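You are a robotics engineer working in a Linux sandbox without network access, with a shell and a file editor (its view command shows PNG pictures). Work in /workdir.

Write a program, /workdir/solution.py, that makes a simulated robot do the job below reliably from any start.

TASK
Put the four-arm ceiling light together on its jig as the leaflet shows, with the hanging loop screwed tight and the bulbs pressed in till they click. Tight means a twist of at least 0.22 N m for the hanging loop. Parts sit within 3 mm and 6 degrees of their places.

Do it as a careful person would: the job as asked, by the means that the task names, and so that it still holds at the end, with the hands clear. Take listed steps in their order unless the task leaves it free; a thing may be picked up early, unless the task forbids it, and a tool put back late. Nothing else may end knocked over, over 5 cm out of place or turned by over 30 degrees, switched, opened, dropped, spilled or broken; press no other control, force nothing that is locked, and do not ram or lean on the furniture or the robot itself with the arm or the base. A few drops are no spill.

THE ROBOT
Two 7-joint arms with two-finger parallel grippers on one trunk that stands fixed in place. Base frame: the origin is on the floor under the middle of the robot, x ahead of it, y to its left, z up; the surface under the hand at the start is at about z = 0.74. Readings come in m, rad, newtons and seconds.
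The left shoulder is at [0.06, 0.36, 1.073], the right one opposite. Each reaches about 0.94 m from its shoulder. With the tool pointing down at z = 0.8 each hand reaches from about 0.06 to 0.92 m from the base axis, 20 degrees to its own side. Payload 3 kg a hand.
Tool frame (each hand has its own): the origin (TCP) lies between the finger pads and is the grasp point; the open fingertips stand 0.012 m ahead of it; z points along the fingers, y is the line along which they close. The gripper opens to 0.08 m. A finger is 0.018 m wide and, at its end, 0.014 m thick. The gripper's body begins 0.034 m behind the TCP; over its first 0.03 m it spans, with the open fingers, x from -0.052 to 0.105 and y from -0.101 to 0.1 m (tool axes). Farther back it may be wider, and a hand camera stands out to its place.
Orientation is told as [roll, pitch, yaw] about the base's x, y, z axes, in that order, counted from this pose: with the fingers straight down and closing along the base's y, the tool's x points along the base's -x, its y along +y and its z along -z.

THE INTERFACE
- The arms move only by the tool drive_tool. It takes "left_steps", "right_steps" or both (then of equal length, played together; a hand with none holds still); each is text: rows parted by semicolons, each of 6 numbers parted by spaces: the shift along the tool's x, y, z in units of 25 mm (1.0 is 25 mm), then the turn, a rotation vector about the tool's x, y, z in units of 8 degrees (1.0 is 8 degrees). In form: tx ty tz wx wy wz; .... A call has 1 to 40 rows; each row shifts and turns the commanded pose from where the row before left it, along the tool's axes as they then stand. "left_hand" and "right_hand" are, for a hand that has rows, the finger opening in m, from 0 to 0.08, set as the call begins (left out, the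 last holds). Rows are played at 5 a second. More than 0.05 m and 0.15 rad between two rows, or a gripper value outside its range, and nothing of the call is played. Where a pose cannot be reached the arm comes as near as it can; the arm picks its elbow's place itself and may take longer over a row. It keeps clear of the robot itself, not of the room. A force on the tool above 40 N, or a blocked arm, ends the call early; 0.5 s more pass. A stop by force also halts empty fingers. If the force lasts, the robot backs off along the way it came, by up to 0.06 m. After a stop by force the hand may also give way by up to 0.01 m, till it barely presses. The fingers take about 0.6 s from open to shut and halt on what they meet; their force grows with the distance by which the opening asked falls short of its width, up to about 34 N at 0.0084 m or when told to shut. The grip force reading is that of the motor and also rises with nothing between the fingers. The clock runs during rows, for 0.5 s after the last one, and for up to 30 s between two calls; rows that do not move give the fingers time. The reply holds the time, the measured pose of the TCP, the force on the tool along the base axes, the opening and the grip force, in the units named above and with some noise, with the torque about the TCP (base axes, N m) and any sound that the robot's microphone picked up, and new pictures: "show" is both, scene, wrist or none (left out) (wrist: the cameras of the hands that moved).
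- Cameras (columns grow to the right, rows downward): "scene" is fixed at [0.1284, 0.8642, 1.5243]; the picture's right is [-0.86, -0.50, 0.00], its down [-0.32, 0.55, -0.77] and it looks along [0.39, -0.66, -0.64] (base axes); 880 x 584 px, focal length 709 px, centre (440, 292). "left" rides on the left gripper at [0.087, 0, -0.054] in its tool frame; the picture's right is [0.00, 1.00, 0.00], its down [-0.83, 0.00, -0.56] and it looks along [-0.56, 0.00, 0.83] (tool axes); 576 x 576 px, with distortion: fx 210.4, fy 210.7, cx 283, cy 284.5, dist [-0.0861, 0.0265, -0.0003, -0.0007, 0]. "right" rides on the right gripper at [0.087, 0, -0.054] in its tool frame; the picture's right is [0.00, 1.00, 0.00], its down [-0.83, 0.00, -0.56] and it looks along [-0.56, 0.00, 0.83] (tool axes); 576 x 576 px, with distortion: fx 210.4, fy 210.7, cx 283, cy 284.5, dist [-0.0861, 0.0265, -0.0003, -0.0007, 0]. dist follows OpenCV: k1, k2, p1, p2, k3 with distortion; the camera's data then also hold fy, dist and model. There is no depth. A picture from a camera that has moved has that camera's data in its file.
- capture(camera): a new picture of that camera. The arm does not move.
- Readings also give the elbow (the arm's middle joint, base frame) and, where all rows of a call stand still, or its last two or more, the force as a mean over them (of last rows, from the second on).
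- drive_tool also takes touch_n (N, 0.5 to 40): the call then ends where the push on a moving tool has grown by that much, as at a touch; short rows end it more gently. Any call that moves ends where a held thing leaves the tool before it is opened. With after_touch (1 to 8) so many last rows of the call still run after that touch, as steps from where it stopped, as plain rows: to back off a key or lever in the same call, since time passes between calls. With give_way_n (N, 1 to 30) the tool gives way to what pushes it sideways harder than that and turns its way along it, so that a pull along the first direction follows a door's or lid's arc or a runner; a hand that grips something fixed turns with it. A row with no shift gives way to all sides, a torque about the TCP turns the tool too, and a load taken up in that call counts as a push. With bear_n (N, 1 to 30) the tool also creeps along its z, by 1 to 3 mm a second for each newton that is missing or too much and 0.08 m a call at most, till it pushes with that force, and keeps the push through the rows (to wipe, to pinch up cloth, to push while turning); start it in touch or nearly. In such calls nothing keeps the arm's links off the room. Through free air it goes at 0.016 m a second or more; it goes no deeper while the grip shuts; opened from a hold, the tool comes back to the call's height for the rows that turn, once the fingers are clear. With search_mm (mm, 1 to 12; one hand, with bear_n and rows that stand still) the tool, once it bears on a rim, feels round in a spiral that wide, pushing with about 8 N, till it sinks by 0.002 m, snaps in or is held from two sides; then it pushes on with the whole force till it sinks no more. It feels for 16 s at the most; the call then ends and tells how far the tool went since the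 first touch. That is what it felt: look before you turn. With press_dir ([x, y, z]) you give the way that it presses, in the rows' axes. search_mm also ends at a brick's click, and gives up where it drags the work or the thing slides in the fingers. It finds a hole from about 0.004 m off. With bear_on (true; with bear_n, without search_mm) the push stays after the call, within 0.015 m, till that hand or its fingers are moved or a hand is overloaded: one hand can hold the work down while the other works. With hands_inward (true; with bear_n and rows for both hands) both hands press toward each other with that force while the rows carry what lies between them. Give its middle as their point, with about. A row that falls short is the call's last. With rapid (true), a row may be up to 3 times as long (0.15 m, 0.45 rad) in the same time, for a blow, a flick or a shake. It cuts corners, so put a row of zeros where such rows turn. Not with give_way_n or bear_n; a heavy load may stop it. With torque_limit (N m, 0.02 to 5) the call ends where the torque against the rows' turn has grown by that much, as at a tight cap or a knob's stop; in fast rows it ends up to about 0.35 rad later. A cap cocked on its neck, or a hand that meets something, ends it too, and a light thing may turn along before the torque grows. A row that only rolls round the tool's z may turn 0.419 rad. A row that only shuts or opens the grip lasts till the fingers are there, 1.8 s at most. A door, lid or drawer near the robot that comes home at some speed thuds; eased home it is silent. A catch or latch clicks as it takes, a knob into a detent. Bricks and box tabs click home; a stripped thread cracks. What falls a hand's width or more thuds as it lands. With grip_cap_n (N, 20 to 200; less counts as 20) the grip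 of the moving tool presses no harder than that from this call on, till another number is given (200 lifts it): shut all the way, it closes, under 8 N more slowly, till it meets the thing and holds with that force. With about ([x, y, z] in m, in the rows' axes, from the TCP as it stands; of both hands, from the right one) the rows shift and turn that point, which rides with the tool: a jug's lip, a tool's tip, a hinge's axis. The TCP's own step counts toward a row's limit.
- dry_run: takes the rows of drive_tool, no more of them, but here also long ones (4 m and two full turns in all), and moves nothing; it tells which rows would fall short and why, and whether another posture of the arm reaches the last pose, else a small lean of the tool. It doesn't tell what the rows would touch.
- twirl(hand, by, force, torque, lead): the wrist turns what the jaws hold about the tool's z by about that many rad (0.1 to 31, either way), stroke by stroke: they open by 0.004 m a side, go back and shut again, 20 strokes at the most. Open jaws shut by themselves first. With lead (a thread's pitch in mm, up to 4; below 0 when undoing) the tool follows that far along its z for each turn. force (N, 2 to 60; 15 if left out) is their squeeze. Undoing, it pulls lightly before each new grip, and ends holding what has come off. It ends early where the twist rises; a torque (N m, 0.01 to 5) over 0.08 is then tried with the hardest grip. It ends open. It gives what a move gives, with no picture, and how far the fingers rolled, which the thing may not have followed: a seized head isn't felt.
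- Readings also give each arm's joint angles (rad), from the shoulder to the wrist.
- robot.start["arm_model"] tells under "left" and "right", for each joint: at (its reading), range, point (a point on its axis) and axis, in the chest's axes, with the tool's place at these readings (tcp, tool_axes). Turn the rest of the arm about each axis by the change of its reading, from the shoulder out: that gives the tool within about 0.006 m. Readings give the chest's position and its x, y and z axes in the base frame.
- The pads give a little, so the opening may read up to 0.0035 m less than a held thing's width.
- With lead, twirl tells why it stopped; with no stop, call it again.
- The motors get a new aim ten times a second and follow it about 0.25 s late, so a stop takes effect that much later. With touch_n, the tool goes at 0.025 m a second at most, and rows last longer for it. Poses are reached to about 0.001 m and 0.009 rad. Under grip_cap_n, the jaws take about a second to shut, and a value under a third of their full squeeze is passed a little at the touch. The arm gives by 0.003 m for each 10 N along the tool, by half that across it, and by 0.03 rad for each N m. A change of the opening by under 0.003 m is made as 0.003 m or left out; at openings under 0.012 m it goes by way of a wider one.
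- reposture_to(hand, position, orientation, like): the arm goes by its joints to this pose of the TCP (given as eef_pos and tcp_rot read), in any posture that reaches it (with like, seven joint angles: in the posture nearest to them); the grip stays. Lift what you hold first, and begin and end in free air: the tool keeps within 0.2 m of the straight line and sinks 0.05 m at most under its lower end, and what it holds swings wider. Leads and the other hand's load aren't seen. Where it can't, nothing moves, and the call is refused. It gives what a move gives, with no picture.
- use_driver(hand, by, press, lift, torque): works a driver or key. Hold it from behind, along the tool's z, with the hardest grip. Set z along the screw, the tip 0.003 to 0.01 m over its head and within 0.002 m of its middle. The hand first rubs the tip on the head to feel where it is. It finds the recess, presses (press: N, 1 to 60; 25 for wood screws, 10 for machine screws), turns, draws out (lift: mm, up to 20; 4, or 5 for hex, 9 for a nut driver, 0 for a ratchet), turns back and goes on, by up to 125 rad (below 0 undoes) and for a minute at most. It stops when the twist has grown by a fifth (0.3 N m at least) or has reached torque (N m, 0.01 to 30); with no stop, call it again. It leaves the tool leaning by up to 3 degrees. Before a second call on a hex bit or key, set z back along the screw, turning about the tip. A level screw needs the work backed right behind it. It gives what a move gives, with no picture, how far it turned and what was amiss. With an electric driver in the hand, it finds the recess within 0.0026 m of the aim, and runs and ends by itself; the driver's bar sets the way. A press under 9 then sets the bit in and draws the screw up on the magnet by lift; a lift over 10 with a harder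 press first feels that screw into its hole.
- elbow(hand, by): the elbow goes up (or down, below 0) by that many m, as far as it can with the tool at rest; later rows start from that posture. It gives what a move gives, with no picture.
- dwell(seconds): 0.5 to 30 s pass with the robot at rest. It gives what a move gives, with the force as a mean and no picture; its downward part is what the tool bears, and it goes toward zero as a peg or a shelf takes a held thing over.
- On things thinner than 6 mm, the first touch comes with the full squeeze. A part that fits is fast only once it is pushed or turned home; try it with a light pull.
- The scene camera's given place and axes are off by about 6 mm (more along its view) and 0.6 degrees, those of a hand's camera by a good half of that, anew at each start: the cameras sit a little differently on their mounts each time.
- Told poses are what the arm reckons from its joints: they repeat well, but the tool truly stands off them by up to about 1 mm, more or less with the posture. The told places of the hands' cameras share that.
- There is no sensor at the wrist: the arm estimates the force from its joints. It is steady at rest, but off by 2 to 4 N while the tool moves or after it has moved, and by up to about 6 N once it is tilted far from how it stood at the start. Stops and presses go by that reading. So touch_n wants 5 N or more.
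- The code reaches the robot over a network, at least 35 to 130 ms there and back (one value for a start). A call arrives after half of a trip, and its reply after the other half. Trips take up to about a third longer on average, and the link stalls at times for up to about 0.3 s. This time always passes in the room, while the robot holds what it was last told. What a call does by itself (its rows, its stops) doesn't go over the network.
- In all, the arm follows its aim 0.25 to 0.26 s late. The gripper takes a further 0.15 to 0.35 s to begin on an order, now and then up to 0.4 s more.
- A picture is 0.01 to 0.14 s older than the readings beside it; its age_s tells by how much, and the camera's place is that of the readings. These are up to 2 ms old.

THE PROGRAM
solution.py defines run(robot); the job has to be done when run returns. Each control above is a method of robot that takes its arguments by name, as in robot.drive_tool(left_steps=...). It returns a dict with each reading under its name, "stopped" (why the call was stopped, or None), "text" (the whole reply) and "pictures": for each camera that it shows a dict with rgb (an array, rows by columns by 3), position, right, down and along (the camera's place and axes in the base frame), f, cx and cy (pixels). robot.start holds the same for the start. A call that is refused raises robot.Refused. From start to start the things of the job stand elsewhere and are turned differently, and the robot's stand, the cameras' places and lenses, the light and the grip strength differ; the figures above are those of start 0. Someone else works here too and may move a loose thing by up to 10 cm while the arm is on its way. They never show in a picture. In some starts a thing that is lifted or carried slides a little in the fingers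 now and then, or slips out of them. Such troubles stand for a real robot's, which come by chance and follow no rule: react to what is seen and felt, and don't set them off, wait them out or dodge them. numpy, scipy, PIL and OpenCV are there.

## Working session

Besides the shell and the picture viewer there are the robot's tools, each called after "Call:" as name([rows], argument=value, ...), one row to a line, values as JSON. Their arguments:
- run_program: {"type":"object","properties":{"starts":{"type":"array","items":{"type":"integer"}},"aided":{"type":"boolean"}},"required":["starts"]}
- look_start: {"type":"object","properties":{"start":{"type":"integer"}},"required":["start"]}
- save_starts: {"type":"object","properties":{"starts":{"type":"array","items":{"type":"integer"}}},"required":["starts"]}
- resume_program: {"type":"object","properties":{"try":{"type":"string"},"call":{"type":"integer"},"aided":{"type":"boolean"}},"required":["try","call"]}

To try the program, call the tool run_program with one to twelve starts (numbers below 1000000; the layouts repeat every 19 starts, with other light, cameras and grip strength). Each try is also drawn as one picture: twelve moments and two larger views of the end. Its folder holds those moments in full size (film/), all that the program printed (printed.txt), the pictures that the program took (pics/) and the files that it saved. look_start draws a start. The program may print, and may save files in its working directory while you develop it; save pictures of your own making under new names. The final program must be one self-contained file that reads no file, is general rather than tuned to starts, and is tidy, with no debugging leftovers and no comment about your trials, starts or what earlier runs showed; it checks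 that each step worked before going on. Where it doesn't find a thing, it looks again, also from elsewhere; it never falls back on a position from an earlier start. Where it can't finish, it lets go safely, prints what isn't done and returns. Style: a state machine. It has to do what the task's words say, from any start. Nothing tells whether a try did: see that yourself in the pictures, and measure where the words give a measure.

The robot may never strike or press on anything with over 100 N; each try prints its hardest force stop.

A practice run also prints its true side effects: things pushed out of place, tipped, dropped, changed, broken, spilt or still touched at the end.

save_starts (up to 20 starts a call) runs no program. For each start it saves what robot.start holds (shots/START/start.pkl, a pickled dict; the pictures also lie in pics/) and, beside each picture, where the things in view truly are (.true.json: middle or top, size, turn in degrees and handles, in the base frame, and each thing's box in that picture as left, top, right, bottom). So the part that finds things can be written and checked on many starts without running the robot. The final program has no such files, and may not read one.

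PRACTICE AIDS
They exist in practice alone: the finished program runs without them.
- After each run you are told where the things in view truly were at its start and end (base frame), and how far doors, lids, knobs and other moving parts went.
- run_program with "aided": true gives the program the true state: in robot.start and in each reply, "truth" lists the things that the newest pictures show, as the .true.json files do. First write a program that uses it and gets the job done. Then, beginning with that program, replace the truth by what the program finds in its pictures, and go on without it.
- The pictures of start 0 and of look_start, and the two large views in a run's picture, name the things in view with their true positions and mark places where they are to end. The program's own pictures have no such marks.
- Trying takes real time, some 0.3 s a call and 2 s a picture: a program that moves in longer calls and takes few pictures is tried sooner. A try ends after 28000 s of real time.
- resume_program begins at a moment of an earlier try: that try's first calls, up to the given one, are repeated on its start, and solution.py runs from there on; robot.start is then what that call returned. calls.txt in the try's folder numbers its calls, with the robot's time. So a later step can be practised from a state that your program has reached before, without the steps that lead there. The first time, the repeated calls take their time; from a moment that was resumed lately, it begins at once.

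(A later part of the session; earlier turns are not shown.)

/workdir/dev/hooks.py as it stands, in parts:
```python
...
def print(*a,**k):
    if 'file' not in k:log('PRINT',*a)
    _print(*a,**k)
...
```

View /workdir/dev/ends.png

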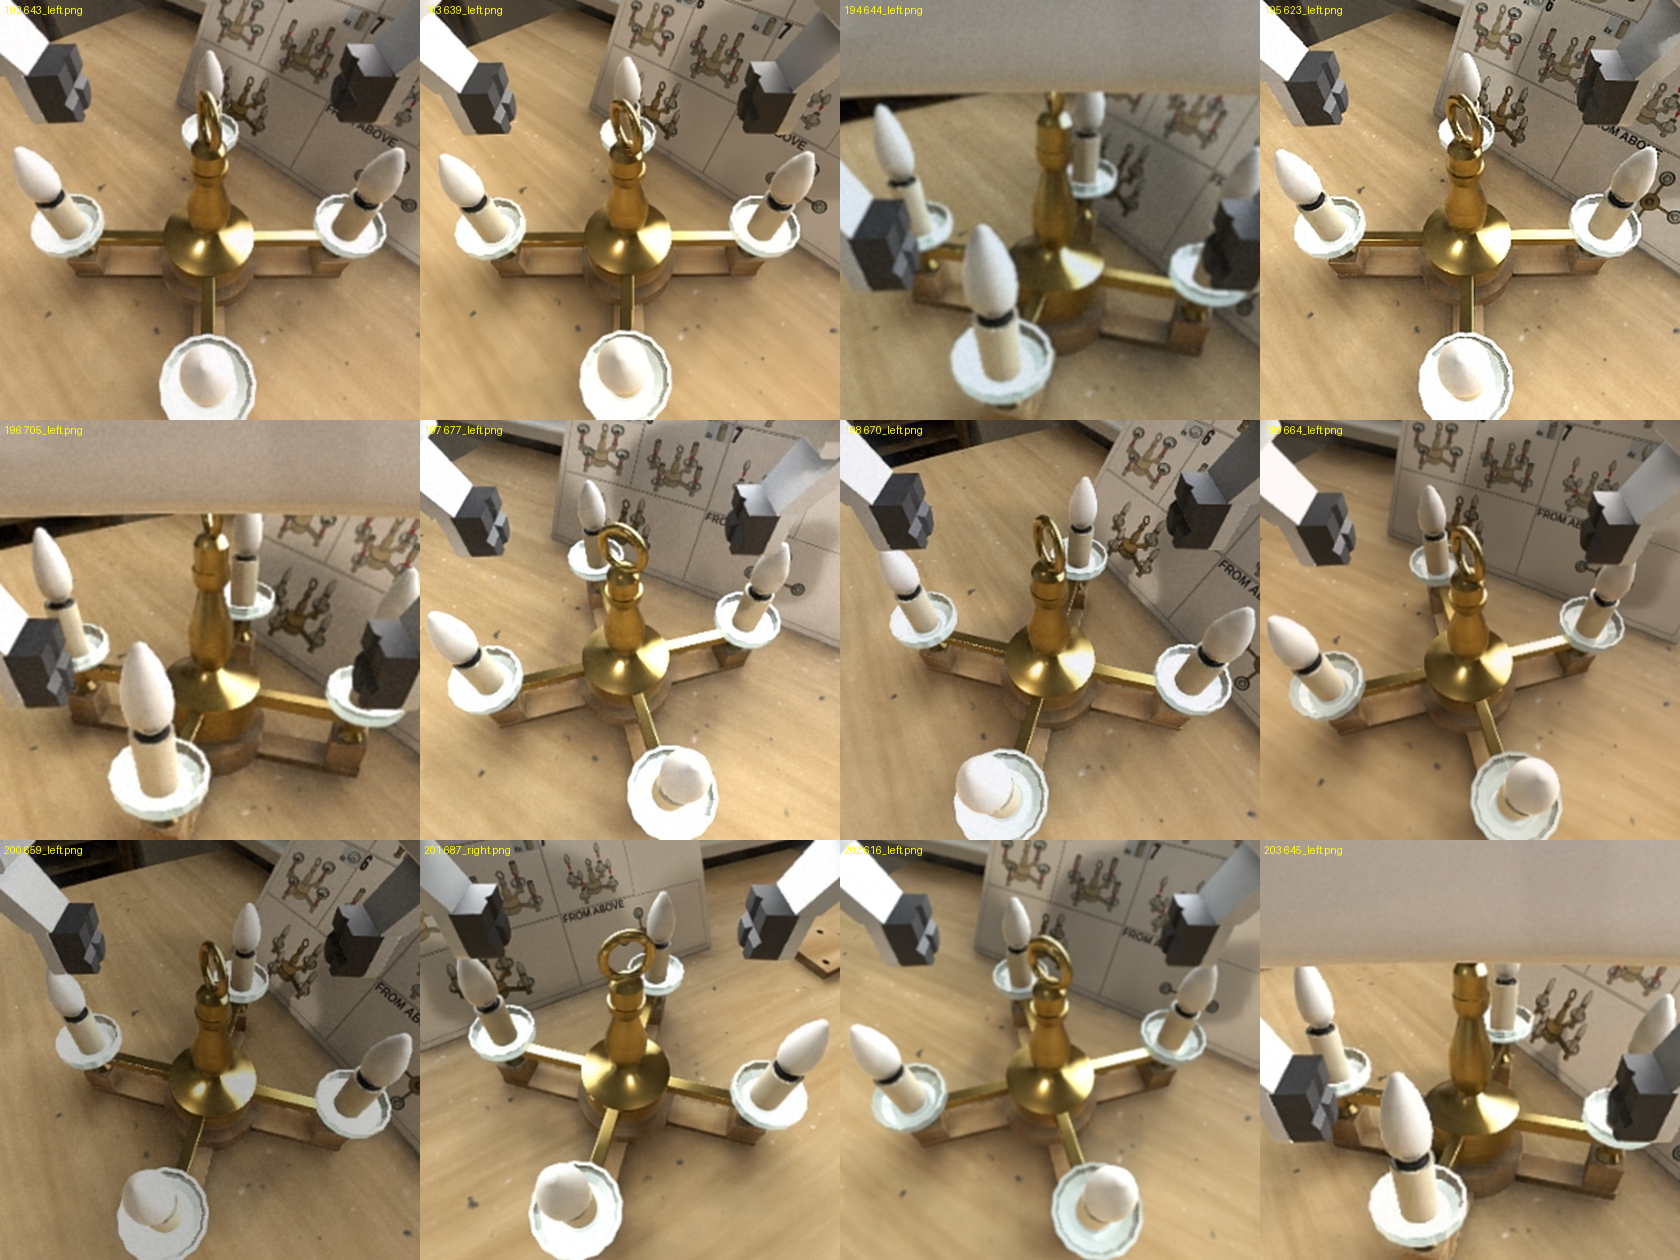

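```bash
cd /workdir; cmp solution.py runs/058_start203/solution.py && echo same-as-tested; grep -n -i -E "debug|trial|earlier|start [0-9]|todo|pickle|truth|aided|open\(|imwrite|imread|time\.sleep|fault|inject" solution.py; echo "--- prints"; grep -n "print(" solution.py | cut -c1-170; echo "--- comments"; grep -n "#" solution.py | cut -c1-170 | head -120
```

```text
same-as-tested
618:        chance = np.random.default_rng(0)
697:        chance, probes = np.random.default_rng(0), []
885:    chance = np.random.default_rng(0)
903:    points = shape.middle + np.random.default_rng(0).uniform(-1, 1, (200000, 3)) * (shape.radius + 9 * MM)
930:    return max(found, key=lambda thing: thing.score, default=None)
2154:        self.shortfalls = {}    # for each bulb, what to add to its shift because earlier ones fell short
--- prints
2163:                print(f"Not done: the robot refused a call in the step '{state.value}': {refusal}")
2220:        print(f"The {NAMES[thing.shape]} slipped out of the fingers.")
2561:        print(f"The {NAMES[thing.shape]} is not seen on its seat.")
2661:                print(f"A {NAMES[seat.shape]} is not seen in its place.")
2699:            print("Not done: the jig was not found, so nothing was put together.")
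2706:        print("Not done: " + "; ".join(undone) + "." if undone else "The light is put together.")
--- comments
33:# ---------------------------------------------------------------- geometry
107:# ------------------------------------------------------------------ solids
283:# --------------------------------------------------- drawings of the parts
328:SOCKET_RADIUS = 115 * MM    # from the rod to a socket of the finished light
330:POST_TOP = 35 * MM          # heights on the jig, over the bench
332:COLUMN_TOP = 85 * MM        # over its own foot
333:CUP_TOP = 29 * MM           # heights on an arm, over its foot
336:BULB_TIP = 58.5 * MM        # over its own foot
337:THREAD = 6.5 * MM           # how far over its seat the loop rests before it is screwed down
339:# How far over its seat each part enters it.
341:# How far over its seat it may be let go: a dish or a tube slides the rest of the way.
355:# ---------------------------------------------------------------- pictures
549:# ------------------------------------------------- measuring by the outline
570:    STEP = 0.25     # pixels between the samples across a line
663:# ----------------------------------------------------------------- finding
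667:HINT = 0.32     # the share of its outline from which a match is worth a closer look
726:        self.set_aside = 0      # how often it has been put down elsewhere
769:    RIM = 48    # cells added round the grid
984:# ------------------------------------------------------------------- hands
1027:        leeway[:, [3, 5]] = np.minimum(leeway[:, [3, 5]], angles[:, [3, 5]] - [0.5, 0.1])    # straight elbow, wrist
1067:        self.failures = []      # poses at which it tried in vain to take or place something
1068:        self.way_back = []      # its last route, from the end to the start
1161:# -------------------------------------------------------------- free space
1166:CARD_SLOPE = 2.4    # a leaflet leans back: its rise for each unit behind its foot
1167:SILL = 0.985        # from this far ahead on, the window sill may overhang the bench
1242:    box_points((-21, -102, -70), (21, 102, -34), 6),        # the gripper's body
1246:    box_points((-54, -18, -84), (-26, 18, -44), 7),         # its plug
1247:    box_points((32, -8, -98), (76, 8, -70), 7),             # the camera's bracket
1248:    box_points((76, -15, -85), (114, 15, -48), 7),          # the camera
1251:LEEWAY = 0.06       # rad that the joints stay from their limits
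1252:SKIRT = 0.17        # how far a load keeps from the middle of the light on its way
1253:OTHER_ARM = np.array([(0.06, 0.36), (0.30, 0.60)])      # its shoulder and its parked hand
1413:JOINT_STEPS = np.array([22, 18, 0, 14, 7, 7, 7])    # poses on a route for each rad of a joint
1416:# ---------------------------------------------------------------- planning
1523:HOVER = 0.07    # the distance from which a part is measured before it is taken
1549:          + [grip for out in (-45, -75) for grip in grips(19, 9, 3, out=out, flat=True)]),      # by the bar
1553:           + grips(0, 57.4, 1.5, tips=10)                   # over a leg of the jig
1554:           + mirrored(0, 4.5, 3, SLIGHT, aside=26.5, tips=10)),     # by the wall
1564:           + grips(3, 20.9, 1) + grips(-2, 20.9, 2) + mirrored(0, 25, 2.5, skew=25)     # by the foot of its nut
1566:           + grips(31.7, 32.2, 2, SLIGHT, tips=1) + mirrored(31.7, 32.2, 2, SLIGHT, skew=35, tips=1)    # by the ring
1567:           + grips(24, 47.8, 3, skew=90, tips=1)),          # end to end
1570:           + grips(3, 9.4, 2)                               # by the cap
1582:OUTLYING = 0.88     # from this far ahead on, the arm can reach a part in few attitudes only
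1609:        self.missed = None      # the seat, if the thing would not go onto it
1668:            move.cost += 2.5 * (move.hold[0, 0] > 0.55)     # its bar would be hidden behind the fingers
1776:HANDED_OVER = inverse(STANDING_GRIPS[DISH][0].tool(pose(Z * BENCH), 0)) @ pose(Z * BENCH)     # a dish in the taker's hand
1834:# --------------------------------------------------------------- the bench
1839:EASY = 3.0      # a move of this cost is made without looking for a better way
1840:SHOWN = 0.33    # the share of its outline by which a thing is seen to be where it was
1841:HARD = 6.0      # over this cost, neighbours are moved to make room
1842:PERCHES = np.array([level(angle) * 8 * MM for angle in QUARTERS])    # where a loop may hang aslant on the rod
1843:HOOK_OUT = turned_about(np.eye(4), Y * 15 * DEG, Z * 66 * MM)    # an arm whose hook has come down on the hub
1852:        self.fast = False   # whether its bulb has clicked, or its loop is tight
1869:        self.hints = []                 # matches for missing parts that want a closer look
1870:        self.open_to_the_end = set()    # parts that the light will not shut in
2093:# ------------------------------------------------------- the state machine
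2117:# Poses of the left hand (x, y, z, yaw, pitch) from which the bench is looked over, and those of a second look.
2123:RING_GRIP = 44.7 * MM   # the height of the tool over the loop's foot while it turns the ring
2124:RING_OPENING = 46 * MM  # the opening at which the fingers pass the ring however it is turned
2125:TIGHT = 0.44        # N m, with room for the error of the reading
2126:ASKEW = 1.8 * MM    # how far off its place a part may be seen before its arm is trued up
2127:ASTRAY = 7 * MM     # a part that has gone so far sideways while it sank has slid off beside its entry
2128:SUNK = 4 * MM       # a bulb that goes so far below its place is not in its socket
2129:FAINT = 0.1         # the edges of a pale part are faint, so a match just where it was gripped counts for so much more
2130:PRISED = 9 * MM     # the opening at which the ring has had all the twist that the grip can give
2148:        self.move = None        # the move under way
2149:        self.hold = None        # the pose of the held part in the tool frame
2150:        self.spot = None        # where to search
2151:        self.searched = []      # the spots that have been searched since the last move
2154:        self.shortfalls = {}    # for each bulb, what to add to its shift because earlier ones fell short
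2166:    # ---- moving
2239:    # ---- looking
2299:    # ---- taking a part
2311:        unsure = not isinstance(move.grip, Drag) if support is None else support < SHOWN     # a drag feels its way
2400:        self.travel(move.hand, shifted(move.tool, Z * 0.04))    # where it was taken, however it now sits in the fingers
2414:            if support > SHOWN and shape is not ARM:    # much of an arm looks right even when it has swung
2429:    # ---- putting it down
2488:        seated = 5 * MM if shape is BULB else 2.5 * MM      # a bulb stands higher till it clicks
2525:            hand.drive([shifted(tool, Z * 3 * MM)], stride=0.004)   # its pocket leaves the outer end free to swing
2577:    # ---- the hanging loop
2652:    # ---- the end
2681:            centred = hand.tool[:3, 1] * (inverse(tool) @ hand.tool)[1, 3]      # the fingers take the bulb to their middle
```

```bash
cd /workdir; python - <<'E'
import numpy as np
D={192:((.70,.13),[(.783,.05),(.781,.05),(.782,.211),(.781,.211),(.619,.213),(.62,.212),(.619,.05),(.618,.05),(.62,.212),(.781,.211),(.782,.05)]),
193:((.65,-.12),[(.732,-.201),(.732,-.039),(.568,-.038),(.731,-.201),(.568,-.2),(.568,-.199),(.732,-.039),(.568,-.039)]),
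194:((.65,.13),[(.732,.212),(.568,.049),(.731,.048),(.732,.048),(.57,.212),(.73,.211),(.569,.05),(.568,.05),(.569,.212),(.731,.049)]),
195:((.65,-.12),[(.568,-.201),(.57,-.038),(.57,-.039),(.733,-.039),(.732,-.038),(.731,-.201),(.568,-.2)]),
196:((.65,.18),[(.568,.262),(.569,.1),(.57,.099),(.731,.098),(.731,.097),(.568,.261),(.731,.261),(.73,.098)]),
197:((.65,-.02),[(.569,-.102),(.569,.061),(.732,.062),(.731,-.101),(.73,-.101),(.569,.062),(.732,.061)]),
198:((.75,.03),[(.669,-.05),(.67,.113),(.669,.113),(.832,.111),(.832,.112),(.831,-.05),(.67,.112)]),
199:((.65,-.02),[(.57,-.1),(.73,.062),(.731,.062),(.731,-.101),(.569,-.101),(.57,.062)]),
200:((.70,-.07),[(.781,-.152),(.782,.011),(.619,.011),(.619,.012),(.619,-.15),(.618,-.151),(.78,-.152),(.618,-.15),(.782,.01)]),
201:((.65,-.02),[(.569,.062),(.569,-.102),(.732,.06),(.731,-.101),(.57,-.101)]),
202:((.65,-.02),[(.569,.061),(.57,-.101),(.569,-.1),(.732,-.101),(.731,-.1),(.569,.062)]),
203:((.70,.08),[(.782,.161),(.782,-.001),(.618,-.001),(.618,0),(.619,.161),(.618,.16)])}
for s,(c,P) in D.items():
    d=np.abs(np.array(P)-c)-.0813
    print(s,'worst %.1f mm'%(np.linalg.norm(d,axis=1).max()*1e3))
E
grep -n -i "TIGHT\b\|TIGHT =" solution.py | head; cat runs/058_start*/printed.txt | sort | uniq -c
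```

```text
192 worst 2.1 mm
193 worst 2.4 mm
194 worst 1.5 mm
195 worst 1.7 mm
196 worst 1.7 mm
197 worst 1.3 mm
198 worst 2.1 mm
199 worst 1.8 mm
200 worst 1.5 mm
201 worst 1.5 mm
202 worst 1.3 mm
203 worst 1.5 mm
1852:        self.fast = False   # whether its bulb has clicked, or its loop is tight
2125:TIGHT = 0.44        # N m, with room for the error of the reading
2625:        """Turns the loop on by an angle.  Tells whether it still runs freely: a tight ring prises the fingers apart."""
2641:            if twist - self.idle_twist > TIGHT or prised or hand.stopped:
2703:        undone += ["the hanging loop is not tight"] * (not self.bench.loop_seat.fast)
      2 The arm slipped out of the fingers.
      1 The candle tube slipped out of the fingers.
      2 The column slipped out of the fingers.
      2 The dish slipped out of the fingers.
     12 The light is put together.
```

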